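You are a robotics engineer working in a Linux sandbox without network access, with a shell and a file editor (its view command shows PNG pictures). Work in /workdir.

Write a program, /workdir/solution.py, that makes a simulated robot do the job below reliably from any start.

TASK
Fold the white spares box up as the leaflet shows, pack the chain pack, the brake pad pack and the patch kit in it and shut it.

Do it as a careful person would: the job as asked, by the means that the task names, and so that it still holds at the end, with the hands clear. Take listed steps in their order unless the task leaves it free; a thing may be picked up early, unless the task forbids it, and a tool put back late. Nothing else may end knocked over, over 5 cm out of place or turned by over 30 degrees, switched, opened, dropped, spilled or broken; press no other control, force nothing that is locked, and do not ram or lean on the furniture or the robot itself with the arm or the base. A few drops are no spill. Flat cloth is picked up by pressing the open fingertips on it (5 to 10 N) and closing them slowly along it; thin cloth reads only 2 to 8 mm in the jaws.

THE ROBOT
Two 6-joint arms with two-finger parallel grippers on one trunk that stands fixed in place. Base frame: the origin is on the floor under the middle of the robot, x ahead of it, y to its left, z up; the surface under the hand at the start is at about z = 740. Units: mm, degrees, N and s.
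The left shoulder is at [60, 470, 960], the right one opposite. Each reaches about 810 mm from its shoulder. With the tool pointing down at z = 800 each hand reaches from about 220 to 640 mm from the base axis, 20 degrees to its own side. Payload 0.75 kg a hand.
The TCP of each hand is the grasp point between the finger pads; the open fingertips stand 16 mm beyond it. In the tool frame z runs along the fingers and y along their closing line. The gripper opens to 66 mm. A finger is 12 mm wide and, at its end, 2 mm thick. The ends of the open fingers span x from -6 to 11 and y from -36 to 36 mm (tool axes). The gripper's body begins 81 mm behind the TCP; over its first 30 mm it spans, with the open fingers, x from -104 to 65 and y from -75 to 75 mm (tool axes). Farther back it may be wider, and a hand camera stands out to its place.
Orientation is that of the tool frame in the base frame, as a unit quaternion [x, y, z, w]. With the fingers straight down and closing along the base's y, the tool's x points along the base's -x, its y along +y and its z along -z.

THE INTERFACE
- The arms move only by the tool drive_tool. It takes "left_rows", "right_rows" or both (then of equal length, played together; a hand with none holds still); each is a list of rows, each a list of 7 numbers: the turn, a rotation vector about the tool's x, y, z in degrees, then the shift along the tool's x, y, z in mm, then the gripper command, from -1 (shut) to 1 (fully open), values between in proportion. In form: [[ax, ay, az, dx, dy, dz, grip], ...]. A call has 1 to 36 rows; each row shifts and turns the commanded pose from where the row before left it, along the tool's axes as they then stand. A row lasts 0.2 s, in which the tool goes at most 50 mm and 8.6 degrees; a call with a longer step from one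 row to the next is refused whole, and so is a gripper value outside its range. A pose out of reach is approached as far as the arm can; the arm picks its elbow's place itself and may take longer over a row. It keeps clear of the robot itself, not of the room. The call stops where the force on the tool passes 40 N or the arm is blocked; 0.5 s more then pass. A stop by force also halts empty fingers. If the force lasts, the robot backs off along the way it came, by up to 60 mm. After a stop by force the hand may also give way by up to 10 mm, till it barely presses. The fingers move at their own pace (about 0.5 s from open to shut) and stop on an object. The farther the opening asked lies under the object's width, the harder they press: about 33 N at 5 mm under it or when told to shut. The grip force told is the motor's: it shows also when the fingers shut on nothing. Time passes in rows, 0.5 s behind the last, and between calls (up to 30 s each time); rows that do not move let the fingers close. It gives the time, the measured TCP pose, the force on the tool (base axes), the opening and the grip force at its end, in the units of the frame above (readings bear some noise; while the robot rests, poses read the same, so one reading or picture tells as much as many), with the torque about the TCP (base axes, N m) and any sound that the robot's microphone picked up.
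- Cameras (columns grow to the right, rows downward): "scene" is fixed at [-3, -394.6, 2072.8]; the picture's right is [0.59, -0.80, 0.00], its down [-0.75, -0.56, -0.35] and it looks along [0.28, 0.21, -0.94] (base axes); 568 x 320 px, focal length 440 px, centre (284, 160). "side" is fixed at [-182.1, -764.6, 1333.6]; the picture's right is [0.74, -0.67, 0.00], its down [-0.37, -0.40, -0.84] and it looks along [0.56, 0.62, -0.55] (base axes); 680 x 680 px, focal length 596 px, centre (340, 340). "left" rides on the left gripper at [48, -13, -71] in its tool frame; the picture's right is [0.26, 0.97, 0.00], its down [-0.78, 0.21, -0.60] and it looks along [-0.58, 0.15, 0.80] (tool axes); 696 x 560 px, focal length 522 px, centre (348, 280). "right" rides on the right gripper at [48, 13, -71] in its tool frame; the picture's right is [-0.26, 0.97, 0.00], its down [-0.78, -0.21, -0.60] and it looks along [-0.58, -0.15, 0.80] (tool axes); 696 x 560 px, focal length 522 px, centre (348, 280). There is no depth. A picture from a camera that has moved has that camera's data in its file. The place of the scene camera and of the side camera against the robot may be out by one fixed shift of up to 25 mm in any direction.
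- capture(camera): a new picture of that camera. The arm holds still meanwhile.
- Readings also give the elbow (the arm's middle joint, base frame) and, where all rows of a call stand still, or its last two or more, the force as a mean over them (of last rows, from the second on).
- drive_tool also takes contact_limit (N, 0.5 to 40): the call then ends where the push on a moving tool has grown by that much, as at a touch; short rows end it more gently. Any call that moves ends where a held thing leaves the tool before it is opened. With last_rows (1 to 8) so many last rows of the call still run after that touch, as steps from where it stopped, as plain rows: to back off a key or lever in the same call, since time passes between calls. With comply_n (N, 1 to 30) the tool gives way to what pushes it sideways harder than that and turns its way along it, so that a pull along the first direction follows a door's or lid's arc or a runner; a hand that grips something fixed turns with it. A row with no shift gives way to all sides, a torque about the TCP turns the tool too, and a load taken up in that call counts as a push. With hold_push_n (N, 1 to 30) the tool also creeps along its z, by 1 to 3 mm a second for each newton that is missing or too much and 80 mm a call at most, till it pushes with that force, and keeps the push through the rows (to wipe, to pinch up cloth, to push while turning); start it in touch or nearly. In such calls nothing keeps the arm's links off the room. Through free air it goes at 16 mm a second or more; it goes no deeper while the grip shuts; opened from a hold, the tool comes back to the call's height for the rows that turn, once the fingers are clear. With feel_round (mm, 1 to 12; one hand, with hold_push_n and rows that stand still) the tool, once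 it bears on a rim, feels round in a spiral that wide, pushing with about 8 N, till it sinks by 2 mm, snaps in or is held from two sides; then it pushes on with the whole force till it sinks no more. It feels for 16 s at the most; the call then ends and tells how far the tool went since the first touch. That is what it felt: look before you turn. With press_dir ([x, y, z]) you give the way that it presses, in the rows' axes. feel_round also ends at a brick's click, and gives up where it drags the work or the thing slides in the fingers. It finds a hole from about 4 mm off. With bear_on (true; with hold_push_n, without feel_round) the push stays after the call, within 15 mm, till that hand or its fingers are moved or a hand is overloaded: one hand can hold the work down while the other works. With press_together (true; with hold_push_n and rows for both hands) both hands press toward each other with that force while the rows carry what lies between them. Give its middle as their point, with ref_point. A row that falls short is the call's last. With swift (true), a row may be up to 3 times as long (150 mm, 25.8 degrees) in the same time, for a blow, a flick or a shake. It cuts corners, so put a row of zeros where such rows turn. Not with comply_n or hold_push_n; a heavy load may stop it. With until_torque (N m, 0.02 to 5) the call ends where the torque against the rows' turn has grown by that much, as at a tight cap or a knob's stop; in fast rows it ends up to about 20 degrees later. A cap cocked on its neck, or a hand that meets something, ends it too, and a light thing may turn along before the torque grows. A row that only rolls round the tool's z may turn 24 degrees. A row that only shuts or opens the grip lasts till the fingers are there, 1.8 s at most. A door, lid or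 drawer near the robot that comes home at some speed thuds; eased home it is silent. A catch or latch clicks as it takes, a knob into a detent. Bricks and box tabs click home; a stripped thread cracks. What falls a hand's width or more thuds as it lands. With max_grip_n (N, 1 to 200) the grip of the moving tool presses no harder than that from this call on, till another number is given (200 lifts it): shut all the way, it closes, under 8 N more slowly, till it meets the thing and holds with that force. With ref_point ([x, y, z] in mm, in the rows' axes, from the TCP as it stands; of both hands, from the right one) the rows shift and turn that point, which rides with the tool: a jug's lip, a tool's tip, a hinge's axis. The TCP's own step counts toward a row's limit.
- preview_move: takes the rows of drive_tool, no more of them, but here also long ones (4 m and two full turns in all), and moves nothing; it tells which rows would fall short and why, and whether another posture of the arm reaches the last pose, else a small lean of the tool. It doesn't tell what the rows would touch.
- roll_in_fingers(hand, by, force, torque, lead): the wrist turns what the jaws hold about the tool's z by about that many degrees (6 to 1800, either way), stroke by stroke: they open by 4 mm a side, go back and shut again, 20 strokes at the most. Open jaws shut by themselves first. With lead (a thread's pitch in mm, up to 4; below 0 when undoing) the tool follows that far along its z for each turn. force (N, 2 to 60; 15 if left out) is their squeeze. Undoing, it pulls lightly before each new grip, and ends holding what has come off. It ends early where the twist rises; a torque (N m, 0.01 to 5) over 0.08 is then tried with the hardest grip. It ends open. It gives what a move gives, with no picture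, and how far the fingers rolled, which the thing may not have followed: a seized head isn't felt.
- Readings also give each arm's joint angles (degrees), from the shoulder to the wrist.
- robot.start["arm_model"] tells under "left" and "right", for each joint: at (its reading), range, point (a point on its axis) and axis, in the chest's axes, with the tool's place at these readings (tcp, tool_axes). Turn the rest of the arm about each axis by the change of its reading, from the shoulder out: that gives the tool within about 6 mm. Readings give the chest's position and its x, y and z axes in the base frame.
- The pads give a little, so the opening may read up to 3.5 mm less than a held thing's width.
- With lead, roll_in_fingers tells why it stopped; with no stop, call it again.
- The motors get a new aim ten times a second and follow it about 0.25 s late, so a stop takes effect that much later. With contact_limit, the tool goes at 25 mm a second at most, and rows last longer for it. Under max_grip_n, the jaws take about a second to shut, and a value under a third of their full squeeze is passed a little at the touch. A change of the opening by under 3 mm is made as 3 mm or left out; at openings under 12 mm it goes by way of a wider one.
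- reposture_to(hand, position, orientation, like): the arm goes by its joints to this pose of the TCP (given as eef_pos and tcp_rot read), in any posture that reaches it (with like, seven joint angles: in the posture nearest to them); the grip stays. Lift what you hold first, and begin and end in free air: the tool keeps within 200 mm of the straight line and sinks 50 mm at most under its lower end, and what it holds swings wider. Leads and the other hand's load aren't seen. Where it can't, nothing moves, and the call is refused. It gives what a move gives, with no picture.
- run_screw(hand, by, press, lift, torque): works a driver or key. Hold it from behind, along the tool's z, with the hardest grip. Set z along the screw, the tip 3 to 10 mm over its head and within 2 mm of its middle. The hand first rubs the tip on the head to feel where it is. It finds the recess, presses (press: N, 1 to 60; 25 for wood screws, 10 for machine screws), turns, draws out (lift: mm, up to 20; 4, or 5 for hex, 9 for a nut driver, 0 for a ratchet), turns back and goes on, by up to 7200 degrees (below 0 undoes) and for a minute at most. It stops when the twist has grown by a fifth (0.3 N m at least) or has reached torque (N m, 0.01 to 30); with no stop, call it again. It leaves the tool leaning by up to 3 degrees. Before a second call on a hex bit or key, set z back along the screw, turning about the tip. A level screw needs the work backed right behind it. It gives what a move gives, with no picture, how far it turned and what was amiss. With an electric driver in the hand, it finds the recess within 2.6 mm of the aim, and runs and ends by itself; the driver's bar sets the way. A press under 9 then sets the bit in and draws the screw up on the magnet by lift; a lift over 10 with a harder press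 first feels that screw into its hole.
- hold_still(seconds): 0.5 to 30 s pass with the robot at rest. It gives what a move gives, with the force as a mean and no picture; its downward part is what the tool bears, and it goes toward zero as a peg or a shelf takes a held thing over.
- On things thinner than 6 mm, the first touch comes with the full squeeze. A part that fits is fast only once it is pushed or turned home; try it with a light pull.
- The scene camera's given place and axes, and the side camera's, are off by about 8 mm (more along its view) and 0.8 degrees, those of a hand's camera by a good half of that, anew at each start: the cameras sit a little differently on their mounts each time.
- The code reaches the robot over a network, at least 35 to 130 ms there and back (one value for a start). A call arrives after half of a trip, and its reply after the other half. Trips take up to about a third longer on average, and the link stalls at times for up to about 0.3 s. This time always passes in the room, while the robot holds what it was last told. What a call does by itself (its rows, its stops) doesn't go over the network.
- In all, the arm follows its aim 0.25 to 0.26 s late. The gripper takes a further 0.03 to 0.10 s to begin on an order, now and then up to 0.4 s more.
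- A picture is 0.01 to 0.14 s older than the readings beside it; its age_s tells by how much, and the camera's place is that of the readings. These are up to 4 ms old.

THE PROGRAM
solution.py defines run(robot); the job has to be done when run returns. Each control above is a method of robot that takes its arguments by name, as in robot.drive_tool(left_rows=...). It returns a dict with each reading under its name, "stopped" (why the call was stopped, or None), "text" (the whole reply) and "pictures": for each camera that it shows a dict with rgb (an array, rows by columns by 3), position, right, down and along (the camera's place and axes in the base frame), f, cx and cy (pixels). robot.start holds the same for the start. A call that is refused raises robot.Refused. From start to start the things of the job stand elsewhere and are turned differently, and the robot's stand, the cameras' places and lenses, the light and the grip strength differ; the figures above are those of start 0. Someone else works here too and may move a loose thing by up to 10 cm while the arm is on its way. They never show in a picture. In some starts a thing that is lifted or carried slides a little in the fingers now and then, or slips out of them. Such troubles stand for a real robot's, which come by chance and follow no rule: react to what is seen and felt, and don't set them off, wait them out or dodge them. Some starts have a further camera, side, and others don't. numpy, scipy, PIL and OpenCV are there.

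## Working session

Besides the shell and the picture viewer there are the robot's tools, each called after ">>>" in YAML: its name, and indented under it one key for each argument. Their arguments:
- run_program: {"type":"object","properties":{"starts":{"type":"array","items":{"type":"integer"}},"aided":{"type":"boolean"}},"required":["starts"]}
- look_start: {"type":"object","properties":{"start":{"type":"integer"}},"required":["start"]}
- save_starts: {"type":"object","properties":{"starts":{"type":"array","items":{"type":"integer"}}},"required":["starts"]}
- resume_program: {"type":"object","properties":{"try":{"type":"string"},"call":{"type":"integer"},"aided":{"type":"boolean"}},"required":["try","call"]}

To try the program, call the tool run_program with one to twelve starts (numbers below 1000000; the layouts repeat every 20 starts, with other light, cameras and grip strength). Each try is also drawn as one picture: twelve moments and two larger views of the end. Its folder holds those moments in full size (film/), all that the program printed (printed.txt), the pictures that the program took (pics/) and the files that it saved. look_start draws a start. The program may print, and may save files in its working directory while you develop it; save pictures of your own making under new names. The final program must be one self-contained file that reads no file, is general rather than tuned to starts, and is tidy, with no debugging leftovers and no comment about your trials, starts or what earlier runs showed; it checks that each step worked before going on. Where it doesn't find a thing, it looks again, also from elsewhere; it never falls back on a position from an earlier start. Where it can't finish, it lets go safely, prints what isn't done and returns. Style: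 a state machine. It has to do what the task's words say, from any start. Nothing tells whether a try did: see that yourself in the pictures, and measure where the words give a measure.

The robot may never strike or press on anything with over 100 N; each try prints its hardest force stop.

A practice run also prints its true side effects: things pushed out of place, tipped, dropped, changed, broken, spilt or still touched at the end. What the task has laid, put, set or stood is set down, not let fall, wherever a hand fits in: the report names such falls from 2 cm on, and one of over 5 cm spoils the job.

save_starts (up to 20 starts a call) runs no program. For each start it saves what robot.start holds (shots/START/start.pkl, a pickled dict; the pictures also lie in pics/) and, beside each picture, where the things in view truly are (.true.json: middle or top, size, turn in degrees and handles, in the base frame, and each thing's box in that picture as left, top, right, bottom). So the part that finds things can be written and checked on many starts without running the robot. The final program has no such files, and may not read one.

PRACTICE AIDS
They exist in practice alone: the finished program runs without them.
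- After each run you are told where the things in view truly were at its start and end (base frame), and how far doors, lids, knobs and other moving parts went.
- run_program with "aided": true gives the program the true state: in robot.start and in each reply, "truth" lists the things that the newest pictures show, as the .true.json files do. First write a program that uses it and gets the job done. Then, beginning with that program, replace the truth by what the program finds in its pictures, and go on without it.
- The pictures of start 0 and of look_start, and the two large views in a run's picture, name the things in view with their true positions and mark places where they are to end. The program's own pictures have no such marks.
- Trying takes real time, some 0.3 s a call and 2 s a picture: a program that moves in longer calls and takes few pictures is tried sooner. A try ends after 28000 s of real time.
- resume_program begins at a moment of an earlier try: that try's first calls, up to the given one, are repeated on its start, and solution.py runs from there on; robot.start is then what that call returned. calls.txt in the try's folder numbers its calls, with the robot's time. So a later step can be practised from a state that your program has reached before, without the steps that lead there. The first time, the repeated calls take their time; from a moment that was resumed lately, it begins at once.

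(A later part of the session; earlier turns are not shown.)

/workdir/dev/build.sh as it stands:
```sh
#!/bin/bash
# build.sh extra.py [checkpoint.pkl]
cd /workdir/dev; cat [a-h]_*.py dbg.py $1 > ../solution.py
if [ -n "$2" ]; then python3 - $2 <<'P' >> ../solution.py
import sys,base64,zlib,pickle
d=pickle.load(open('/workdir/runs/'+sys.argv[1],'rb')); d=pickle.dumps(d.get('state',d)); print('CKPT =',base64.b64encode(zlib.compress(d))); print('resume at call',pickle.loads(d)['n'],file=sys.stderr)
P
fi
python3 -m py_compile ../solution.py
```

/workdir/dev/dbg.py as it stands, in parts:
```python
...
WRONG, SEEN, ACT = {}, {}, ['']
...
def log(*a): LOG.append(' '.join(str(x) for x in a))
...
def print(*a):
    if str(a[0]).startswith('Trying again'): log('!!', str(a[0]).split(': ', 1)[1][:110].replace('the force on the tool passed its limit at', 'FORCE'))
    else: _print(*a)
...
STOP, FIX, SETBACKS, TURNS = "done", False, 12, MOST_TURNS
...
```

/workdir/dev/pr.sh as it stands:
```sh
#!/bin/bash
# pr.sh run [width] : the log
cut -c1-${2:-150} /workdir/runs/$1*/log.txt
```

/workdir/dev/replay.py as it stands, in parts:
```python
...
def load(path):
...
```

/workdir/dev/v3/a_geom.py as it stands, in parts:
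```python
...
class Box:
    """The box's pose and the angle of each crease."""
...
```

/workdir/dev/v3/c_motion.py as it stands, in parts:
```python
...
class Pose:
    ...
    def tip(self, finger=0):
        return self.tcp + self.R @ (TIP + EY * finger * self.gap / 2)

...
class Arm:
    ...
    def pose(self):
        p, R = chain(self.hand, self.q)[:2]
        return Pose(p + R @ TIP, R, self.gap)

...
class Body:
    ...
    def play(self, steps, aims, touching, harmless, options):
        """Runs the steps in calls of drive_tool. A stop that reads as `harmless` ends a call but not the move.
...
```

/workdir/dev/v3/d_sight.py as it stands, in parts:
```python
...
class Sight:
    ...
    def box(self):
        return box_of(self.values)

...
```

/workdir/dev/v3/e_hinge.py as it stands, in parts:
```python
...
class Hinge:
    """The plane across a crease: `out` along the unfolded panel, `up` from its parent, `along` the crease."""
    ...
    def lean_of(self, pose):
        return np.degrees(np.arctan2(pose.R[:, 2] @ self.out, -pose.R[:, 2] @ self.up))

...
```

```bash
cd /workdir; cat dev/b_wpacks.py; sed -n 19,64p dev/g_pack.py; sed -n 185,196p dev/g_pack.py; grep -H "!!" runs/134_*/log.txt | grep -v "shut_" | cut -c1-230
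```

```text
# ---------------------------------------------------------------- finding the packs

PACKS = {"chain pack": vec(105, 52, 20), "patch kit": vec(75, 36, 19), "brake pad pack": vec(70, 48, 18)}
BOARD, FLOOR = BENCH + 9, BENCH + CARD


class Pack:
    """A pack as it rests: its length, width and height, the middle of its underside and the direction of its length."""

    def __init__(self, size, foot, yaw, score=0.0):
        self.size, self.foot, self.yaw, self.score = size, foot, yaw, score
        self.R = rot(EZ, yaw)

    def corners(self):
        return self.foot + cuboid((-0.5, 0.5), (-0.5, 0.5), (0, 1)) * self.size @ self.R.T

    def outline(self, eye):
        """Points on the edges seen from the eye, the way out of the pack at each, and which lie on its silhouette."""
        points, outward, rim = [], [], []
        for axis, side in ((0, 1), (0, -1), (1, 1), (1, -1)):
            out, along = side * self.R[:, axis], self.R[:, 1 - axis]
            line = self.foot + out * self.size[axis] / 2 + along * self.size[1 - axis] * np.linspace(-0.44, 0.44, 10)[:, None]
            face_shows = unit(eye - line[5]) @ out > 0.12
            for height in (self.size[2], 0)[:1 + face_shows]:
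                points += list(line + height * EZ)
                outward += [out] * len(line)
                rim += [height == 0 or not face_shows] * len(line)
        return np.array(points), np.array(outward), np.array(rim)


def tint(view, name):
    """How much each pixel has this pack's colour (0 to 1), and the picture in logarithms."""
    logs = cv2.GaussianBlur(np.log(view.rgb + 12), (0, 0), 0.8)
    r, g, b = np.moveaxis(logs, 2, 0)
    lead = {"chain pack": np.minimum(b - r, 2 * (b - g) + 0.05) - 0.04, "patch kit": g - np.maximum(r, b) - 0.12,
            "brake pad pack": r - g - 1.5 * np.maximum(g - b, 0) - 0.06}[name]
    return np.clip(lead / 0.3, 0, 1) * (view.hidden == 0), logs


def spot_pack(view, name):
    """Where on the bench this pack's colour is thickest, or None."""
    grid = cuboid(np.arange(170, 720, 3.0), np.arange(-560, 560, 3.0), (BOARD + 12,))
    share = np.nan_to_num(sample(tint(view, name)[0], view.project(grid)))
    rows = len(np.unique(grid[:, 0]))
    share = cv2.GaussianBlur(share.reshape(rows, -1), (0, 0), PACKS[name][0] / 12).ravel()
    return grid[share.argmax()] if share.max() > 0.04 else None


def fit_pack(view, name, size, spot, levels):
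    """The pack near this spot whose edges and colour fit the picture best, resting at one of these levels."""
    colour, logs = tint(view, name)
    layers = np.dstack([logs, colour])
    layers[view.hidden > 0] = np.nan
    last_pixel = np.add(layers.shape[1::-1], 1)

    def best(pack, step, steps, turns):
        blurred = np.pad(cv2.GaussianBlur(layers, (0, 0), 0.4 * step * view.f / np.linalg.norm(spot - view.position)),
                         ((1, 1), (1, 1), (0, 0)), constant_values=np.nan)
        shifts = cuboid(*[step * np.arange(-steps, steps + 1)] * 2, (0,))
        found = []
        for turn in turns:
            points, outward, rim = Pack(size, pack.foot, pack.yaw + turn).outline(view.position)
            pixels = ((view.project(points + side * outward + shifts[:, None]).astype(int) + 1).clip(0, last_pixel)
                      for side in (-step - 0.3, step + 0.3))
            within, without = (blurred[p[..., 1], p[..., 0]] for p in pixels)
            edge = np.tanh(2 * np.linalg.norm((within - without)[..., :3], axis=2))
            scores = np.nan_to_num(edge + 0.5 * within[..., 3] - without[..., 3] * rim, nan=0.3).mean(1)
            found.append(Pack(size, pack.foot + shifts[scores.argmax()], pack.yaw + turn, scores.max()))
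        return max(found, key=lambda p: p.score)

    def at_level(pack, level):
        ray = pack.foot + pack.size[2] * EZ - view.position
        return Pack(size, pack.foot + ray * (level - pack.foot[2]) / ray[2], pack.yaw)
    rough = best(Pack(size, vec(*spot[:2], levels[0]), 0), 3.0, int(size[0] / 7.5), np.arange(0, 180, 6))
    closer = (best(at_level(rough, level), 1.3, 4, np.arange(-4.5, 5, 1.5)) for level in levels)
    return max((best(pack, 0.6, 2, (-0.8, 0, 0.8)) for pack in closer), key=lambda p: p.score)
class Packing:
    """Finding the packs and moving them with the left hand, while the right one looks on."""

    def __init__(self, folds):
        self.folds, self.lookout, self.body, self.sight = folds, folds.lookout, folds.body, folds.sight
        self.arm, self.cramped = folds.arms["left"], set()

    def in_box_frame(self, points):
        return ((points - self.sight.box.origin) @ self.sight.box.R)[..., :2]

    def over_floor(self, point):
        return (abs(self.in_box_frame(point)) < (HALF_U, HALF_V)).all()

    def seen_in(self, view, name, on_its_side=False):
        spot = spot_pack(view, name)
        if spot is None:
            return None
        within = self.over_floor(spot)
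        size = PACKS[name][[0, 2, 1]] if on_its_side else PACKS[name]
        pack = fit_pack(view, name, size, spot, (FLOOR, FLOOR + 19)[:2 - on_its_side] if within else (BOARD, BENCH))
        t = self.body.robot.things.get(name) #dev
        if t and (within or pack.score > .5): log(f'{name[:2]}{view.camera[0]}{"S" * on_its_side}{pack.score:.2f}', (pack.foot - vec(*t['centre'][:2], t['foot_top_z'][0])).round(), f"{wrap(2 * (pack.yaw - t['yaw'])) / 2:.0f}") #dev
        return pack if pack.score > GOOD_FIT - 0.08 * on_its_side else None

    def find(self, name):
        """Looks for a pack with the scene camera and then closely, from several sides if need be."""
        spot = spot_pack(self.sight.view("scene"), name)
        spots = [] if spot is None else [(spot, turn) for turn in (0, 40, -40)]
        spots += [(vec(x, y, BOARD + 70), 0) for y in (100, 260, -80) for x in (430, 310)]
        standing = []
        for spot, turn in spots:
            guess = Pack(PACKS[name], vec(*spot[:2], BOARD), 90 + turn)
            if self.lookout.go("left", [gripping(guess, tilt, FULL_GAP, EY).shifted((spot[2] - BOARD + 110) * EZ)
                                        for tilt in (25, 15, 35, 45)]):
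                view = self.sight.view("left")
                pack = self.seen_in(view, name)
                if pack:
                    return pack
                standing.append(self.seen_in(view, name, on_its_side=True))
        if any(standing):
            pack = max(filter(None, standing), key=lambda pack: pack.score)
            room = self.sight.box.origin if self.over_floor(pack.foot) else vec(400, 150, BENCH)
            self.drag(pack, 40 * pack.R[:, 1] * np.sign(pack.R[:, 1] @ (room - pack.foot)) - 6 * EZ)
            raise Setback(f"the {name} stood on its side")
        raise Setback(f"the {name} is not to be seen")

    def packed(self, name, leeway=np.inf):
        """Whether a hand's camera shows this pack on the box's floor near its berth, clear of the wings and the flap to come."""
        def lies_well(camera):
            pack = self.seen_in(self.sight.view(camera), name)
            if pack is None or pack.foot[2] > FLOOR + 5:
                return False
            corners = self.in_box_frame(pack.corners())
            clear = (corners > (-88, -77)).all() and (corners < (88, 69)).all()
            return clear and abs(corners[:, 0].mean() - BERTHS[name][0]) < leeway
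        box = self.sight.box
        above = [Pose(box.at(0, v, 165), frame(-box.v * sin(28) - EZ * cos(28), -box.u), FULL_GAP) for v in (0, 30, 60)]
        return lies_well("right") or (self.lookout.go("left", above) and lies_well("left"))
runs/134_start251/log.txt:245 fold_ FBE  > x=367 yaw=2 FBE=83 | !! the card is not between the fingers
runs/134_start253/log.txt:221 fold_ FBE  > FS=91 FBE=89 | !! the card is not between the fingers HEAL FFE
runs/134_start256/log.txt:295 roll_  > inner=95 front=90 rim=84  1:89,90,73/90,89 g25N28i5 -14:90,73,106/90,88 g15N33i6  !! stopped in row 7 (left hand): FORCE 40 N (the readings are from after the 
runs/134_start257/log.txt:481  >  | chl1.19 [-1.  4.  0.] 0 chl1.11 [-1.  5.  0.] 0 chl0.97 [-1.  3.  0.] 0 chl0.85 [-1.  3.  0.] 0 dz0.8 (left the tool) g24.6N0 !! the chain pack is not squarely between the fingers
runs/134_start258/log.txt:543  >  | chl1.14 [-2.  8.  0.] 1 chl1.23 [-2.  9.  0.] 1 chl1.01 [-1. 10.  0.] 1 chl0.92 [-1.  9.  0.] 1 dz-0.1 err [ 1.7 -1.2  4.3] g51.5 !! the box is not where it was
runs/134_start259/log.txt:794 carry  >   !! the card is not between the fingers
```

```bash
cd /workdir; cut -c1-130 runs/134_start259/log.txt | head -90
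```

```text
== sides @21 t=49
26 shove front  > x=392 y=-218 
35 thumb FS  > x=379  s2F15 0/g45/N0/A-15/F28
44 thumb FS  > x=366 yaw=-2 FS=4  s3F23 4/g48/N0/A-14/F31
51 shove lid  > x=396 yaw=0 |
61 thumb FS  > x=382 FS=20  s2F17 47/g49/N9/A-9/F21
70 thumb FS  > x=372 y=-222 FS=33  s2F21 68/g45/N5/A-7/F17
77 shove lid  > x=394 
86 thumb FS  > FS=62  s12F23 120/g21/N0/A-16/F15
97 pinch FS  > FFE=-10 FS=87 FBE=-11  147/g3/N8/A-31/F13
106 carry  > x=405 
115 thumb NS  > x=413 NS=22  s2F29 50/g51/N8/A-2/F22
124 thumb NS  > NS=42  s2F23 85/g47/N4/A-14/F19
136 fold_ NS  > x=417 NS=71  f16v2f25 f21 a24 pk120 121/g22/N0/A-23/F25
147 pinch NS  > NFE=-10 NS=87 NBE=-10  146/g4/N7/A-34/F17
== ears @149 t=336
155 carry  > x=375 y=-242 |
175 fold_ FFE  > FFE=89 | f16 150
196 fold_ NFE  > NFE=89 | f16 150
208 fold_ FBE  > FBE=92 | 154
220 fold_ NBE  > NBE=94 | 158
== rim @224 t=554
233 thumb inner  > y=-253 rim=3 inner=11  s2F16 -0,13,35/g53/N12/A-9/F24
247 lever  > rim=40 inner=14 | f25 -0,79,31
262 lever  > front=4 rim=79 | f24 2,133,26
272 thumb front  > y=-261 yaw=2 front=20  s6F24 47,91,14/g51/N9/A-3/F19
282 thumb front  > y=-277 front=37  s7F24 (left the tool) 73,79,14/g43/N2/A-7/F4 (left the tool)
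== front @284 t=704
290 carry  > x=344 y=-131 yaw=-3 |
== turned @307 t=750 f22 a:74,80,14/88,87 g66N1i90 [ 4.  4. -3.] b:80,87,23/90,90 g47N0i51 f23 (left the tool) e:89,97,58/90,90 g2
314 roll_  > front=90 rim=82 inner=98 NS=89 FS=90 | 1:90,70,106/90,90 g13N19i7 -14:90,71,108/90,89 g13N33i8 7:90,81,99/90,89 g9N33
== wings @317 t=771
323 carry  > x=405 y=-137 yaw=-17 |
334 thumb FW  > x=397 y=-131 FW=3  s0F17 3/g44/N0/A-24/F34
343 thumb FW  > x=379 y=-123 FW=24  s2F19 52/g46/N8/A-19/F22
351 carry  > x=399 y=-136 
360 thumb FW  > x=393 y=-128 yaw=-22 FW=36  s3F16 71/g36/N6/A-19/F13
372 fold_ FW  > x=383 y=-119 FW=64  f13v2f20 f5v2f25 a27 pk148 109/g16/N0/A-26/F8
380 carry  > x=402 y=-133 
392 fold_ FW  > FW=92  f10v4f21 f10 a45 pk159 154/g24/N2/A-41/F5
400 carry  > x=409 y=-139 yaw=3 
409 thumb NW  > x=413 yaw=5 NW=22  s1F22 52/g46/N6/A-8/F15
418 thumb NW  > x=419 NW=49  s5F21 96/g36/N0/A-16/F15
429 fold_ NW  > x=428 NW=78  f11v2f19 f18 a34 pk148 132/g22/N2/A-31/F10
441 fold_ NW  > x=434 NW=93  f11v4f21 f19 a50 pk159 155/g27/N0/A-47/F10
== flap @443 t=1034
449 carry  > x=397 yaw=2 
459 thumb flap  > x=403 y=-117  s14F29 0/g31/N0/A-11/F10
469 thumb flap  > y=-93  s14F28 0/g31/N0/A-11/F12
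477 carry  > x=387 y=-136 
487 thumb flap  > y=-112  s13F28 0/g30/N0/A-22/F9
498 thumb flap  > y=-89 | s13F27 0/g32/N0/A-15/F6
507 carry  > y=-136  <509lr inner-5 >
517 thumb flap  > y=-112  s13F25 0/g31/N0/A-15/F5
527 thumb flap  > y=-83  s13F29 0/g32/N0/A-24/F9
535 carry  > y=-136  <537lr inner-5 >
545 thumb flap  > y=-112  s13F26 0/g33/N0/A-16/F7
556 thumb flap  > x=392 y=-85 flap=2  s14F23 1/g30/N0/A-13/F8
564 carry  > x=386 y=-131  <560r inner-6 >
574 thumb flap  > y=-100  s13F24 2/g30/N0/A-25/F8
582 carry  > y=-132 
592 thumb flap  > y=-112  s14F24 2/g31/N0/A-19/F5
602 thumb flap  > x=391 y=-88  s14F24 2/g31/N0/A-21/F3
610 carry  > x=386 y=-132 
620 thumb flap  > y=-100  s13F24 2/g31/N0/A-28/F7
628 carry  > y=-132 
638 thumb flap  > y=-110  s13F21 2/g31/N0/A-16/F6
648 thumb flap  > y=-86  s13F20 2/g33/N0/A-21/F4
656 carry  > y=-130 
666 thumb flap  > y=-97 yaw=-0  s13F20 2/g32/N0/A-30/F4
674 carry  > y=-132 
684 thumb flap  > x=392 y=-107  s13F20 2/g30/N0/A-18/F4
692 carry  > x=387 y=-136 
702 thumb flap  > y=-113  s13F19 2/g32/N0/A-18/F6
711 thumb flap  > x=399 y=-81 flap=19  s12F16 46/g41/N10/A-31/F8
719 carry  > x=387 y=-135 
729 thumb flap  > x=394 y=-106 flap=26  s12F18 57/g41/N10/A-23/F13
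737 carry  > x=387 y=-132 
747 thumb flap  > x=392 y=-103 flap=35  s13F16 72/g35/N9/A-22/F16
755 carry  > x=386 y=-135 
764 thumb flap  > x=392 y=-103 flap=59  s12F20 118/g11/N1/A-30/F7
772 carry  > x=388 y=-135 
785 fold_ flap  > y=-128 flap=74  f1v6f21 f17 a41 pk126 126/g34/N0/A-43/F13
== lid @787 t=1672
794 carry  >   !! the card is not between the fingers
802 carry  > x=349 y=-120 yaw=-3 |
821 lift_  > rim=84 inner=95 back=22 || f16
835 raise  > back=42  90,14,74/y-119 [-3.  1.]
837  > y=-116 |
== packs @841 t=1817
```

```bash
cd /workdir; sed -n 45,112p dev/f_folds.py; grep -h "thumb flap" runs/1[0-3]*/log.txt | awk '{for(i=1;i<=NF;i++) if($i ~ /^s[0-9]+F/) {printf "%s %s | ", $i, $(i+1)}}' | fold -w 200 | tail -40; cat dev/thumbs.py
```

```text
    def thumb_stroke(self, name):
        """One fingertip pins the parent panel, the other nips the free edge, and the hand rolls about the first.

        On a flat panel that points away from the arm the hand pulls inward as well, which firms the hold on the edge.
        The pull is varied from one stroke to the next.
        """
        arm, work, length = self.arms["right"], self.body.work, LENGTH[name]
        top, press = 44, 22
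        hinge, angle = self.over_crease(name, lambda h, _: [h.thumb(8, LEVEL, FULL_GAP), h.thumb(8, top, 40)])
        margin, aside = (-1.5, 12 + angle / 5) if name == "front" else (4.5, angle / 5)
        inset = min(FULL_GAP - margin - gap_on_edge(length, 0, angle, 0), 11 + angle / 3)
        gap, away = gap_on_edge(length, inset, angle, LEVEL), unit((hinge.origin - SHOULDER["right"]) * (1, 1, 0))
        pulls = (9, 9, 5, 12, 0) if hinge.out @ away > 0.4 else (0, 0, 4)
        pull = pulls[self.strokes[name] % len(pulls)] * (angle < 18 and name != "front")
        self.strokes[name] += 1
        wide = min(FULL_GAP, gap + 5 + angle / 8)
        self.sight.stirred(8, 2)
        self.sight.loosen(name, 12)
        self.body.move("right", hinge.thumb(inset - aside, LEVEL, wide, (70 if name == "front" else 22) + length * sin(angle)),
                       hinge.thumb(inset - aside, LEVEL, wide, 10, pace=12), hinge.thumb(inset, LEVEL, wide, 6, pace=6))
        work("right", hinge.thumb(inset, LEVEL, wide, pace=4), hinge.thumb(inset, LEVEL, wide, press=press))
        press += np.clip(27 - arm.force[2], -8, 10)
        self.body.grip("right", *(hinge.thumb(inset, LEVEL, gap, press=press, pull=pull / 2, grip=grip)
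                                  for grip in (wide, gap - 14)), force=12)
        slid = gap - arm.gap
        log(f's{slid:.0f}F{arm.force[2]:.0f}') #dev
        leans = np.r_[np.linspace(LEVEL, 14, 7)[1:], np.linspace(14, top, 6)[1:]]
        gaps = [gap_on_edge(length, inset, angle, lean) - slid for lean in leans]
        presses = np.interp(leans, (0, 14, top), (press, press - 2, min(press, 26) - 7))
        try:
            work("right", *(hinge.thumb(inset, lean, g, press=force, pull=pull * np.interp(lean, (0, 8, 26), (0.7, 1.1, 1.4)),
                                        grip=max(0, g - 9)) for lean, g, force in zip(leans, gaps, presses)))
            where(self, hinge, name) #dev
        finally:
            top = max(0, hinge.lean_of(arm.aim))
            peak = top + np.degrees(np.arcsin(min(1, (inset - slid) * sin(top) / length + sin(angle))))
            held = arm.squeeze > 5 or angle > 20
            self.expect(name, max(angle, sprung_back(name, peak)) if held else angle + 4)
            inset += pull
            self.body.leave("right", hinge.thumb(inset, top, arm.gap, press=5, grip=arm.gap),
                            *(hinge.thumb(inset, top * (1 - 0.23 * t), arm.gap + (FULL_GAP - arm.gap) * t, press=4)
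                              for t in (0.25, 0.5, 0.75, 1, 1)), hinge.thumb(inset, 0.66 * top, FULL_GAP, 15),
                            hinge.thumb(inset, 5, FULL_GAP, 60), hinge.thumb(inset, 5, FULL_GAP, 150), max_grip_n=200)

    def fold_over(self, name, goal):
        """One fingertip pins the parent panel while the other goes round the crease, behind the raised panel."""
        def plan(hinge, angle):
            inset, path, _ = fold_over_path(LENGTH[name], angle, goal)
            return [hinge.thumb(inset, lean, gap, press=16) for lean, gap in [(0, FULL_GAP)] + path + path[-1:]]
        hinge, angle = self.over_crease(name, plan)
        inset, path, peak = fold_over_path(LENGTH[name], angle, goal)
        self.sight.stirred(8, 2.5)
        self.expect(name, max(angle, SET_SHARE * (peak - 10)), 14)
        self.body.move("right", hinge.thumb(inset - 8, 0, FULL_GAP, 60), hinge.thumb(inset - 8, 0, FULL_GAP, 15, pace=15),
                       hinge.thumb(inset, 0, FULL_GAP, 7, pace=6))
        try:
            self.body.work("right", hinge.thumb(inset, 0, FULL_GAP, pace=4), plan(hinge, angle)[0], max_grip_n=200)
            for stage, force in ((slice(1, 6), 21), (slice(6, None), 12)):
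                hinge.origin = hinge.origin - self.firm_up("right", force) * EZ
                self.body.work("right", *plan(hinge, angle)[stage])
            self.body.dwell(9)
            log(f'a{inset:.0f} pk{peak:.0f}'); where(self, hinge, name) #dev
        finally:
            hand = self.arms["right"].aim
            back = [hinge.thumb(inset, lean, gap, press=8) for lean, gap in path[-2:5:-2] if gap > hand.gap - 3]
            self.body.leave("right", *back, hinge.thumb(inset, min(15, hinge.lean_of(hand)), FULL_GAP, press=4),
                            hinge.thumb(inset, 5, FULL_GAP, 60), hinge.thumb(inset, 5, FULL_GAP, 150))

s3F26 54/g47/N7/A-3/F25 | s5F28 99/g35/N0/A-12/F20 | s3F24 51/g44/N7/A-3/F23 | s4F19 94/g36/N0/A-12/F17 | s0F21 55/g48/N4/A-8/F19 | s1F19 96/g38/N5/A-17/F15 | s1F24 55/g48/N6/A-7/F21 | s2F27 99/g36/N0
/A-17/F20 | s5F28 47/g41/N7/A-2/F16 | s3F29 99/g35/N0/A-13/F17 | s0F28 51/g45/N6/A-4/F21 | s0F28 101/g36/N0/A-17/F19 | s11F21 46/g42/N12/A-6/F22 | s11F25 67/g37/N10/A-15/F18 | s11F25 112/g18/N0/A-18/F
9 | s1F23 55/g47/N6/A-6/F19 | s1F27 104/g34/N0/A-18/F21 | s2F10 52/g46/N4/A-5/F17 | s4F14 96/g36/N0/A-16/F18 | s5F15 22/g40/N0/A-5/F12 | s0F19 (left | s1F20 8/g43/N0/A-9/F20 | s0F13 62/g46/N8/A-7/F24 
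| s12F12 124/g16/N0/A-15/F22 | s4F27 52/g45/N7/A-4/F20 | s5F29 (left | s1F14 49/g44/N3/A-4/F21 | s1F20 100/g34/N0/A-13/F17 | s2F19 104/g33/N0/A-17/F18 | s1F15 55/g49/N5/A-9/F26 | s2F15 101/g35/N0/A-18
/F21 | s1F17 108/g32/N0/A-18/F21 | s7F26 49/g43/N7/A-3/F19 | s11F26 76/g39/N10/A-12/F24 | s14F23 150/g9/N1/A-18/F20 | s1F27 103/g36/N6/A-19/F18 | s1F25 97/g36/N0/A-14/F15 | s2F25 (left | s7F27 104/g29
/N0/A-10/F13 | s1F28 52/g46/N6/A-4/F23 | s1F27 103/g33/N0/A-17/F21 | s1F29 55/g48/N5/A-4/F21 | s1F23 103/g34/N0/A-14/F16 | s2F27 52/g45/N7/A-3/F18 | s1F29 105/g33/N0/A-16/F16 | s1F16 56/g48/N7/A-7/F23
 | s3F20 107/g30/N0/A-14/F17 | s1F26 54/g46/N7/A-0/F17 | s4F16 97/g38/N5/A-16/F16 | s1F19 54/g47/N7/A-6/F21 | s2F18 104/g33/N0/A-18/F17 | s0F27 52/g46/N6/A-6/F21 | s5F23 89/g39/N6/A-13/F24 | s1F29 53/
g46/N5/A-3/F18 | s2F28 96/g39/N6/A-16/F20 | s1F15 55/g48/N7/A-8/F25 | s1F21 96/g39/N4/A-19/F22 | s1F29 14/g45/N0/A-6/F10 | s11F31 130/g17/N0/A-20/F17 | s12F12 84/g38/N9/A-11/F26 | s2F16 107/g32/N0/A-1
7/F16 | s3F15 95/g38/N6/A-17/F19 | s2F14 21/g40/N0/A-9/F16 | s3F24 99/g35/N0/A-18/F20 | s1F26 53/g46/N6/A-4/F23 | s2F28 106/g32/N0/A-18/F17 | s0F21 54/g46/N5/A-4/F9 | s1F27 102/g35/N0/A-15/F17 | s4F27
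 46/g42/N7/A-1/F14 | s5F29 92/g38/N0/A-12/F21 | s2F24 49/g43/N5/A-1/F22 | s3F22 98/g34/N0/A-11/F14 | s2F25 10/g40/N0/A-8/F17 | s2F30 62/g43/N5/A-2/F17 | s12F26 124/g19/N0/A-18/F16 | s3F26 54/g46/N6/A-
5/F18 | s3F23 95/g38/N8/A-15/F22 | s4F26 51/g45/N6/A-4/F18 | s8F29 88/g38/N4/A-14/F16 | s7F29 49/g43/N8/A3/F21 | s11F23 70/g37/N12/A-6/F20 | s14F30 135/g7/N4/A-15/F11 | s14F29 0/g31/N0/A-11/F10 | s14F
28 0/g31/N0/A-11/F12 | s13F28 0/g30/N0/A-22/F9 | s13F27 0/g32/N0/A-15/F6 | s13F25 0/g31/N0/A-15/F5 | s13F29 0/g32/N0/A-24/F9 | s13F26 0/g33/N0/A-16/F7 | s14F23 1/g30/N0/A-13/F8 | s13F24 2/g30/N0/A-25/
F8 | s14F24 2/g31/N0/A-19/F5 | s14F24 2/g31/N0/A-21/F3 | s13F24 2/g31/N0/A-28/F7 | s13F21 2/g31/N0/A-16/F6 | s13F20 2/g33/N0/A-21/F4 | s13F20 2/g32/N0/A-30/F4 | s13F20 2/g30/N0/A-18/F4 | s13F19 2/g32/
N0/A-18/F6 | s12F16 46/g41/N10/A-31/F8 | s12F18 57/g41/N10/A-23/F13 | s13F16 72/g35/N9/A-22/F16 | s12F20 118/g11/N1/A-30/F7 | import sys,re,glob
for pat in sys.argv[1:]:
  for f in sorted(glob.glob(f'/workdir/runs/{pat}*/log.txt')):
    out={}; N=[]
    for l in open(f):
        m=re.match(r'\d+ thumb (\w+) .* s(-?\d+)F(-?\d+)(?: \(slip\))* ([-\d,]+)/g(\d+)/N(\d+)',l)
        if m:
            a=[int(x) for x in m[4].split(',')]; a=a[0] if m[1]=='front' or len(a)==1 else a[1]+a[2]
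            out.setdefault(m[1],[]).append(a)
    print(f.split('/')[3][4:].ljust(8),' '.join(f"{k}:{','.join(map(str,v))}" for k,v in out.items() if k!='front'))
```

```bash
cd /workdir/dev; cat > t6.py <<'EOF'
STOP = 'lid'; TURNS = 3
def begin(job):
    body = job.body; play = body.play; arm = body.arms['right']
    def spy(*a, **k):
        play(*a, **k)
        if 'thumb' in ACT[0] and arm.aim.tip()[2] < 775:
            T = body.robot.T; H = Hinge(Box(**{k: x for k, x in T.items() if k != 'tilt'}), 'flap'); P = arm.pose()
            tips = sorted([(P.tip(f) - H.origin) for f in (1, -1)], key=lambda d: d @ H.out)
            log(f"\n  y{T['y']:.1f} fl{T['flap']:.0f} lid{T['lid']:.1f} b{T['back']:.1f} g{arm.gap:.1f} N{arm.squeeze:.0f}", *[f"({d@H.out:.1f},{d[2]+1.5:.1f})" for d in tips], arm.force.round(), f"aim{H.lean_of(arm.aim):.1f} is{H.lean_of(P):.1f} by{job.sight.box['y']:.1f}", arm.offset)
    body.play = spy
EOF
./build.sh t6.py 134_start259/ck_flap.pkl
```

```text
resume at call 443
```

>>> resume_program:
  try: "134_start259"
  call: 443
  aided: true

```text
start 259: the program ran to its end; ended at 1089 s after 27 calls; force stops 0; side effects: none; picture: runs/135_start259/film.png
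truly, at the start (base frame, mm): white spares box middle [366.0, -224.0, 741.0], turned -180.0 degrees; chain pack middle [461.0, 97.0, 759.0], turned -106.0 degrees; white spares box inside top [366.0, -225.0, 743.0], turned -180.0 degrees; brake pad pack middle [377.0, 123.0, 758.0], turned -110.0 degrees; patch kit middle [296.0, 149.0, 758.0], turned -113.0 degrees; white spares box front wall middle [366.0, -115.0, 741.0], turned to -0.0 degrees (shut 90.0, open 0.0); white spares box wall top middle [366.0, -85.0, 741.0], turned to -0.0 degrees (shut 90.0, open 0.0); white spares box inner wall middle [365.0, -56.0, 741.0], turned to -0.0 degrees (shut 90.0, open 0.0); white spares box right front ear middle [243.0, -116.0, 741.0], turned to -0.0 degrees (shut 90.0, open 0.0); white spares box right side middle [243.0, -224.0, 741.0], turned to 0.0 degrees (shut 90.0, open 0.0); spares board middle [377.0, 123.0, 744.0], turned -108.0 degrees; white spares box left front ear middle [489.0, -116.0, 741.0], turned to -0.0 degrees (shut 90.0, open 0.0); white spares box left side middle [489.0, -223.0, 741.0], turned to 0.0 degrees (shut 90.0, open 0.0); white spares box back wall middle [366.0, -332.0, 741.0], turned to -0.0 degrees (shut 90.0, open 0.0); white spares box right back ear middle [243.0, -331.0, 741.0], turned to 0.0 degrees (shut 90.0, open 0.0); white spares box left back ear middle [489.0, -331.0, 741.0], turned to 0.0 degrees (shut 90.0, open 0.0)
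truly, at the end (base frame, mm): white spares box middle [399.0, -94.0, 742.0], turned -179.0 degrees; chain pack middle [461.0, 97.0, 759.0], turned -106.0 degrees; white spares box inside top [399.0, -96.0, 743.0], turned -179.0 degrees; brake pad pack middle [377.0, 123.0, 758.0], turned -110.0 degrees; patch kit middle [296.0, 149.0, 758.0], turned -113.0 degrees; white spares box right lid wing middle [313.0, -311.0, 762.0], turned to 92.5 degrees (shut 90.0, open 0.0); spares board middle [377.0, 123.0, 744.0], turned -108.0 degrees; white spares box lid middle [404.0, -305.0, 741.0], turned to 0.0 degrees (shut 90.0, open 0.0); white spares box left lid wing middle [495.0, -306.0, 762.0], turned to 91.8 degrees (shut 90.0, open 0.0); white spares box lid flap middle [406.0, -404.0, 742.0], turned to 0.1 degrees (shut 90.0, open 0.0); white spares box wall top middle [397.0, -16.0, 795.0], turned to 81.7 degrees (shut 90.0, open 0.0); white spares box right back ear middle [333.0, -172.0, 768.0], turned to 93.2 degrees (shut 90.0, open 0.0); white spares box back wall middle [401.0, -202.0, 742.0], turned to -0.0 degrees (shut 90.0, open 0.0); white spares box left back ear middle [468.0, -170.0, 768.0], turned to 90.6 degrees (shut 90.0, open 0.0); white spares box front wall middle [397.0, -12.0, 768.0], turned to 89.5 degrees (shut 90.0, open 0.0); white spares box right front ear middle [329.0, -17.0, 768.0], turned to 89.6 degrees (shut 90.0, open 0.0)
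truly, parts that move: white spares box front wall turns from 90 (shut) to 0 (open) degrees: -0 at the start, -2.2 to 90.4 on the way, 89.5 at the end; white spares box wall top turns from 90 (shut) to 0 (open) degrees: -0 at the start, -0.1 to 133.1 on the way, 81.7 at the end; white spares box inner wall turns from 90 (shut) to 0 (open) degrees: -0 at the start, -0 to 107.5 on the way, 97.5 at the end; white spares box right front ear turns from 90 (shut) to 0 (open) degrees: -0 at the start, -22.9 to 149.5 on the way, 89.6 at the end; white spares box right side turns from 90 (shut) to 0 (open) degrees: 0 at the start, 0 to 146.1 on the way, 89.5 at the end; white spares box left front ear turns from 90 (shut) to 0 (open) degrees: -0 at the start, -24.4 to 149.5 on the way, 89.6 at the end; white spares box left side turns from 90 (shut) to 0 (open) degrees: 0 at the start, 0 to 146.7 on the way, 90.1 at the end; white spares box back wall turns from 90 (shut) to 0 (open) degrees: -0 at the start, -5.5 to 1.5 on the way, -0 at the end
Not done: fold the lid's flap; raise the back wall and the lid; pack the three spares; shut the box.
```

```bash
cd /workdir; dev/pr.sh 135 200
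```

```text
449 carry  > x=396 y=-140 yaw=1 
459 thumb flap  > y=-116  
  y-140.3 fl0 lid0.0 b-0.0 g62.6 N0 (-22.1,12.2) (40.3,7.1) [0. 0. 2.] aim-2.7 is-4.6 by-140.0 [-0.6 -0.2 -0.1  1.2  1.8  0.5] 
  y-140.3 fl-0 lid-0.0 b-0.0 g61.9 N0 (-20.9,8.4) (40.9,3.7) [ 0.  2. 30.] aim-2.7 is-4.4 by-140.0 [-0.6 -0.2 -0.1  1.2  1.8  0.5] 
  y-139.1 fl-0 lid-0.0 b-0.0 g43.2 N1 (-2.0,6.7) (41.1,3.9) [-4. -4. 23.] aim-2.7 is-3.7 by-140.0 [-0.6 -0.2 -0.1  1.2  1.8  0.5] s14F24 
  y-120.8 fl0 lid0.0 b-0.0 g31.5 N0 (3.1,5.8) (26.4,26.9) [-3. -3.  4.] aim44.1 is42.1 by-140.0 [-0.6 -0.2 -0.1  1.2  1.8  0.5] 0/g32/N0/A-16/F4
x=399 y=-94 yaw=1 front=90 rim=82 inner=98 NFE=90 NS=90 FFE=90 FS=90 NBE=93 FBE=91 NW=92 FW=92 
  y-115.9 fl0 lid-0.0 b-0.0 g61.9 N0 (-17.5,13.8) (44.2,9.2) [ 1. -0.  2.] aim-2.7 is-4.2 by-116.5 [-0.6 -0.2 -0.1  1.1  1.8  0.6] 
  y-115.9 fl-0 lid0.0 b-0.0 g61.4 N0 (-17.1,8.4) (44.1,3.8) [-4.  1. 24.] aim-2.7 is-4.3 by-116.5 [-0.6 -0.2 -0.1  1.1  1.8  0.6] 
  y-114.8 fl-0 lid-0.0 b-0.0 g43.9 N3 (-0.2,6.7) (43.7,4.0) [-3. -8. 27.] aim-2.7 is-3.5 by-116.5 [-0.6 -0.2 -0.1  1.1  1.8  0.6] s13F28 
  y-100.3 fl0 lid-0.0 b-0.0 g30.6 N0 (3.4,4.9) (26.1,25.4) [-5. -4.  9.] aim44.1 is42.2 by-116.5 [-0.6 -0.2 -0.1  1.1  1.8  0.6] 0/g31/N0/A-13/F9
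```

```bash
cd /workdir; python3 - <<'EOF'
import pickle,glob,numpy as np
np.set_printoptions(precision=1,suppress=True,linewidth=200)
for d in sorted(glob.glob('runs/134_*')):
    print(d[-3:],end=' ')
    for st in ('ears','wings','flap','lid'):
        c=pickle.load(open(f'{d}/ck_{st}.pkl','rb')); print(st, c['arms']['right']['bias'],end=' ')
    print()
for f in sorted(glob.glob('runs/134_start259/look_*.pkl')):
    n=int(f[-7:-4])
    if 280<n<470:
        a=pickle.load(open(f,'rb'))['state']['arms']['right']; print(n,a['bias'],a['read_q'].round(), a['read_pose'][0].round())
EOF
```

```text
248 ears [-0.2  0.3 -0.5  0.   0.4 -0.2] wings [-0.4  0.  -0.2  0.3  0.3 -0.2] flap [-0.2 -0.3  0.2  0.  -0.  -0. ] lid [-0.5 -0.2  0.4  0.2 -0.2 -0.4] 
251 ears [-0.2  0.   0.2  0.2 -0.  -0.2] wings [-0.1 -0.2  0.2  0.3  0.2 -0.4] flap [-0.5 -0.1  0.4  0.2 -0.4 -0.7] lid [-0.1 -0.3  0.8 -0.1 -0.7 -0.3] 
252 ears [-0.2 -0.1  0.2  0.  -0.   0. ] wings [-0.2  0.2  0.   0.  -0.  -0.1] flap [-0.3  0.1 -0.4 -0.3  0.3 -0.1] lid [-0.1  0.  -0.5  0.   0.6 -0.1] 
253 ears [-0.1 -0.3 -0.1 -0.   0.6  0.1] wings [ 0.  -0.1 -0.2 -0.1  0.3  0.2] flap [-0.  -0.2  0.1 -0.3  0.2  0.5] lid [-0.1 -0.1 -0.2 -0.1  0.4  0.2] 
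254 ears [-0.1  0.9 -0.2  0.7  0.9 -0.6] wings [ 0.1  0.5 -0.2 -0.9  0.9  1.4] flap [ 0.1  0.6  0.1 -0.1  0.3  0.2] lid [-0.   0.9 -0.  -0.2 -0.1  0.4] 
255 ears [-0.1  0.2  0.2  0.2 -0.4 -0.4] wings [-0.1  0.9 -0.4  0.6  0.1 -1. ] flap [-0.2  0.5  0.2 -0.2 -0.   0.2] lid [ 0.2  0.6  0.4 -0.2 -0.3  0.2] 
256 ears [ 0.1 -0.   0.1  0.2  0.1  0. ] wings [-0.1  0.2 -0.1  0.2  0.2 -0.2] flap [-0.1  0.6  0.1  0.3  0.2 -0.4] lid [ 0.   0.6  0.2 -0.1  0.2  0.2] 
257 ears [ 0.2  0.1 -0.1 -0.1  0.2  0.3] wings [ 0.5  0.5  0.4 -0.8 -0.3  0.8] flap [ 0.5  1.2  0.3 -1.5 -0.   1.5] lid [ 0.5  0.7  0.4 -1.5 -0.1  1.5] 
258 ears [-0.2  0.1  0.  -0.  -0.2 -0.1] wings [ 0.2  0.   0.4  0.3 -0.3 -0.3] flap [-0.   0.5  0.  -0.7 -0.3  0.7] lid [ 0.2  0.6 -0.4 -0.7 -0.   0.7] 
259 ears [-0.1  0.1  0.   0.1  0.  -0.1] wings [ 0.5  1.5  0.2 -1.2 -0.1  0.9] flap [ 0.2  1.5 -0.1 -1.5  0.2  1.5] lid [ 0.1  1.5 -1.2 -1.5  0.8  1.2] 
284 [-0.2 -0.1  0.1 -0.  -0.1 -0.3] [44. 18. 94.  3. 63. 38.] [ 377. -157.  918.]
286 [-0.2  0.9  0.2 -0.1 -0.1  0.3] [ 25.  25.  87.  -0.  67. 112.] [ 480. -276.  894.]
293 [ 0.1  0.8  0.1 -0.2  0.1  0.1] [ 43.  33.  72.  -2.  74. 135.] [ 438. -128.  901.]
295 [ 0.1  0.7  0.1 -0.5  0.2  0.4] [ 40.  16. 116.  33.  33. 106.] [ 345. -149.  853.]
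299 [ 0.1  0.8  0.1  0.   0.1 -0. ] [ 40.  30. 118.  54.  22.  82.] [ 344. -149.  755.]
317 [ 0.5  1.5  0.2 -1.2 -0.1  0.9] [ 28.   2. 126.  34.  41.  96.] [ 343. -234.  899.]
319 [ 0.6  1.5  0.2 -0.9 -0.1  0.9] [ 42.  33.  73.  -2.  72. 134.] [ 446. -135.  900.]
326 [ 0.6  1.5  0.1 -0.8 -0.1  0.6] [ 35.  37.  63.  -1.  78. 142.] [ 500. -169.  914.]
329 [ 0.8  1.5 -0.1 -1.5  0.2  1. ] [ 12.  18. 105.   1.  57. -63.] [ 452. -385.  862.]
336 [ 0.8  1.5 -0.1 -1.5  0.1  1.1] [ 15.   7. 109.  -3.  57. -58.] [ 441. -380.  920.]
338 [ 0.8  1.5  0.2 -1.5  0.2  1.2] [ 13.  17. 107.   1.  56. -62.] [ 445. -379.  862.]
345 [ 0.8  1.5  0.  -1.5  0.1  1.5] [ 16.   6. 111.  -3.  56. -56.] [ 429. -377.  917.]
347 [ 0.8  1.5 -0.1 -0.6  0.1  1. ] [ 39.  35.  68.  -2.  73. -32.] [ 473. -146.  902.]
353 [ 0.6  1.5  0.2 -0.6  0.   0.3] [ 35.  38.  61.  -1.  78. -38.] [ 503. -165.  913.]
355 [ 0.6  1.5  0.3 -1.3 -0.2  0.9] [ 12.  16. 107.   2.  56. -63.] [ 442. -386.  865.]
362 [ 0.6  1.5  0.1 -1.5 -0.   1.5] [ 15.   6. 112.  -4.  56. -56.] [ 429. -383.  917.]
364 [ 0.8  1.5  0.  -1.5  0.   1.5] [ 16.  10. 118.  -0.  50. -53.] [ 404. -372.  865.]
374 [ 0.8  1.5  0.2 -1.5 -0.1  1.5] [ 18.   2. 118.  -4.  53. -49.] [ 402. -371.  912.]
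376 [ 0.6  1.5 -0.  -1.1  0.1  0.9] [ 38.  35.  69.  -2.  72. -28.] [ 475. -150.  897.]
382 [ 0.6  1.5 -0.1 -0.9  0.1  0.4] [ 35.  37.  62.  -1.  77. -38.] [ 500. -164.  914.]
384 [ 0.6  1.5 -0.1 -1.5  0.2  0.8] [ 16.  10. 118.  -0.  50. -55.] [ 404. -368.  863.]
394 [ 0.6  1.5 -0.1 -1.5  0.3  1.5] [ 18.   2. 117.  -4.  54. -50.] [ 402. -370.  914.]
396 [ 0.6  1.5 -0.1 -0.6  0.1  0.9] [ 36.  38.  64.  -2.  75. -33.] [ 495. -157.  901.]
402 [ 0.5  1.5  0.3 -0.6 -0.1  0.2] [ 39.  45.  49.  -1.  83. -58.] [ 502. -120.  912.]
404 [ 0.7  1.5  0.  -1.2  0.1  1. ] [ 22.  -7. 140.  -1.  41. 108.] [ 303. -373.  861.]
411 [ 0.7  1.5 -0.1 -1.5  0.2  1.5] [ 21.  -9. 128.   0.  62. 106.] [ 310. -373.  917.]
413 [ 0.8  1.5 -0.1 -1.5  0.1  1.5] [ 21.  -5. 137.  -2.  42. 106.] [ 317. -376.  862.]
420 [ 0.1  1.5 -0.1 -1.5  0.2  1.5] [ 19.  -6. 125.   0.  62. 103.] [ 330. -378.  916.]
422 [ 0.2  1.5 -0.2 -1.5  0.2  1.5] [ 18.   2. 129.  -0.  47. 102.] [ 351. -377.  864.]
431 [ 0.1  1.5 -0.1 -1.5  0.3  1.5] [ 17.  -2. 120.   0.  63. 101.] [ 352. -380.  918.]
433 [ 0.2  1.5 -0.1 -1.5  0.1  1.5] [ 17.   6. 122.  -0.  49. 100.] [ 380. -374.  865.]
443 [ 0.2  1.5 -0.1 -1.5  0.2  1.5] [ 16.   4. 115.   0.  63.  99.] [ 381. -374.  911.]
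445 [ 0.3  1.5 -0.1 -0.7  0.   0.7] [ 51.  18.  97.  -4.  61. -45.] [ 345. -141.  899.]
451 [ 0.3  1.5  0.4  0.  -0.1 -0.3] [ 57.  13. 103.  -2.  61. -34.] [ 284. -131.  909.]
453 [ 0.5  1.5  0.2 -1.4 -0.   1.5] [  1.  10. 119.   6.  49.  -6.] [ 409. -451.  857.]
461 [ 0.5  1.5  0.1 -1.5  0.1  1.5] [  6.   4. 114.  -6.  60.   7.] [ 411. -447.  914.]
463 [ 0.6  1.5 -0.1 -1.5  0.3  1.5] [  5.  11. 118.   4.  49.   0.] [ 415. -427.  858.]
```

```bash
cd /workdir; sed -n 144,184p dev/g_pack.py; grep -n "travel(\|anchor(\|restart(" dev/[a-h]_*.py | cut -c1-150; sed -n 1,18p dev/g_pack.py
```

```text
        return Pose(pose.tip(), pose.R, pack.size[1], grip=0), tilt

    def holds(self, name):
        return -5 < self.arm.gap - PACKS[name][1] < 3 and self.arm.squeeze > 3

    def check_grip(self, name):
        if not self.holds(name):
            log(f'g{self.arm.gap:.1f}N{self.arm.squeeze:.0f}') #dev
            raise Setback(f"the {name} is not squarely between the fingers")

    def hover(self, name, pose):
        self.body.travel("left", pose.shifted((OVER_WALLS - pose.tip()[2]) * EZ), OVER_WALLS)
        self.check_grip(name)

    def set_down(self, down):
        self.body.move("left", down.shifted(68 * EZ), down.shifted(22 * EZ, 12))
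        self.body.work("left", down.shifted(-0.5 * EZ, 6))
        log('err', self.sight.box.R.T @ (self.arm.pose().tip() - down.tip()), f'g{self.arm.gap:.1f}') #dev
        released = Pose(down.tip(), down.R, down.gap + 5, grip=down.gap + 5)
        self.body.work("left", released, released)
        self.sight.stirred(1.5, 0.7)
        self.body.move("left", backed_off(released, 20, 8), backed_off(released, 20).shifted(70 * EZ))

    def pack(self, name):
        """Puts a pack in its berth, or back where it lay if the box isn't where it should be."""
        taken, tilt = self.pick(name)
        try:
            self.body.work("left", taken.shifted((OVER_WALLS - taken.tip()[2]) * EZ, 15))
            self.check_grip(name)
            self.hover(name, self.setting_down(name, tilt))
            self.sight.stirred(2, 1)
            if not self.sight.look("right"):
                raise Setback("the box is not where it was")
            self.set_down(self.setting_down(name, tilt))
        except (Setback, self.body.robot.Refused):
            if self.holds(name):
                self.arm.aim = Pose(self.arm.aim.tip(), self.arm.aim.R, taken.gap, grip=0)
                self.hover(name, taken)
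                self.set_down(taken)
            raise

dev/c_motion.py:69:        self.restart(self.read_pose)
dev/c_motion.py:78:    def restart(self, told):
dev/c_motion.py:178:    def anchor(self, hand):
dev/c_motion.py:184:        arm.restart((p, R))
dev/c_motion.py:198:                    self.arms[hand].restart(self.arms[hand].read_pose)
dev/c_motion.py:238:    def travel(self, hand, pose, height):
dev/d_sight.py:181:            self.body.travel(hand, pose, self.sight.headroom() if hand == "right" else SAFE)
dev/d_sight.py:196:            self.body.anchor(hand)
dev/f_folds.py:27:        self.body.travel(hand, Pose(first.tip() + height * EZ, first.R, FULL_GAP),
dev/g_pack.py:71:            self.body.travel("left", rim.shifted(70 * EZ), SAFE)
dev/g_pack.py:76:        self.body.travel(hand, Pose(top + 15 * EZ, R, 8), self.sight.headroom())
dev/g_pack.py:104:            self.body.travel("left", gripping(pack, tilt, gap, toward).shifted(80 * EZ), SAFE)
dev/g_pack.py:155:        self.body.travel("left", pose.shifted((OVER_WALLS - pose.tip()[2]) * EZ), OVER_WALLS)
dev/h_job.py:68:            self.body.anchor(hand)


# ---------------------------------------------------------------- packing

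BERTHS = {"chain pack": (54, 0), "brake pad pack": (-56, 8), "patch kit": (-2, 8)}
GRIP_DEPTH, GENTLE = 11, 12
OVER_WALLS = BENCH + 92         # with the fingertips this high, a held pack passes over the box's walls
FINGER_ROOM = vec(76, 56)       # this far from the box's middle a finger reaches the floor without touching a wall
GOOD_FIT = 0.66


def gripping(pack, tilt, gap, toward, **options):
    """The left hand across a pack's width, leaning along it toward this side, its larger camera underneath."""
    along = pack.R[:, 0] * np.sign(pack.R[:, 0] @ toward)
    return Pose(pack.foot + (pack.size[2] - GRIP_DEPTH) * EZ, frame(-along * sin(tilt) - EZ * cos(tilt), np.cross(EZ, along)),
                gap, **options)
```

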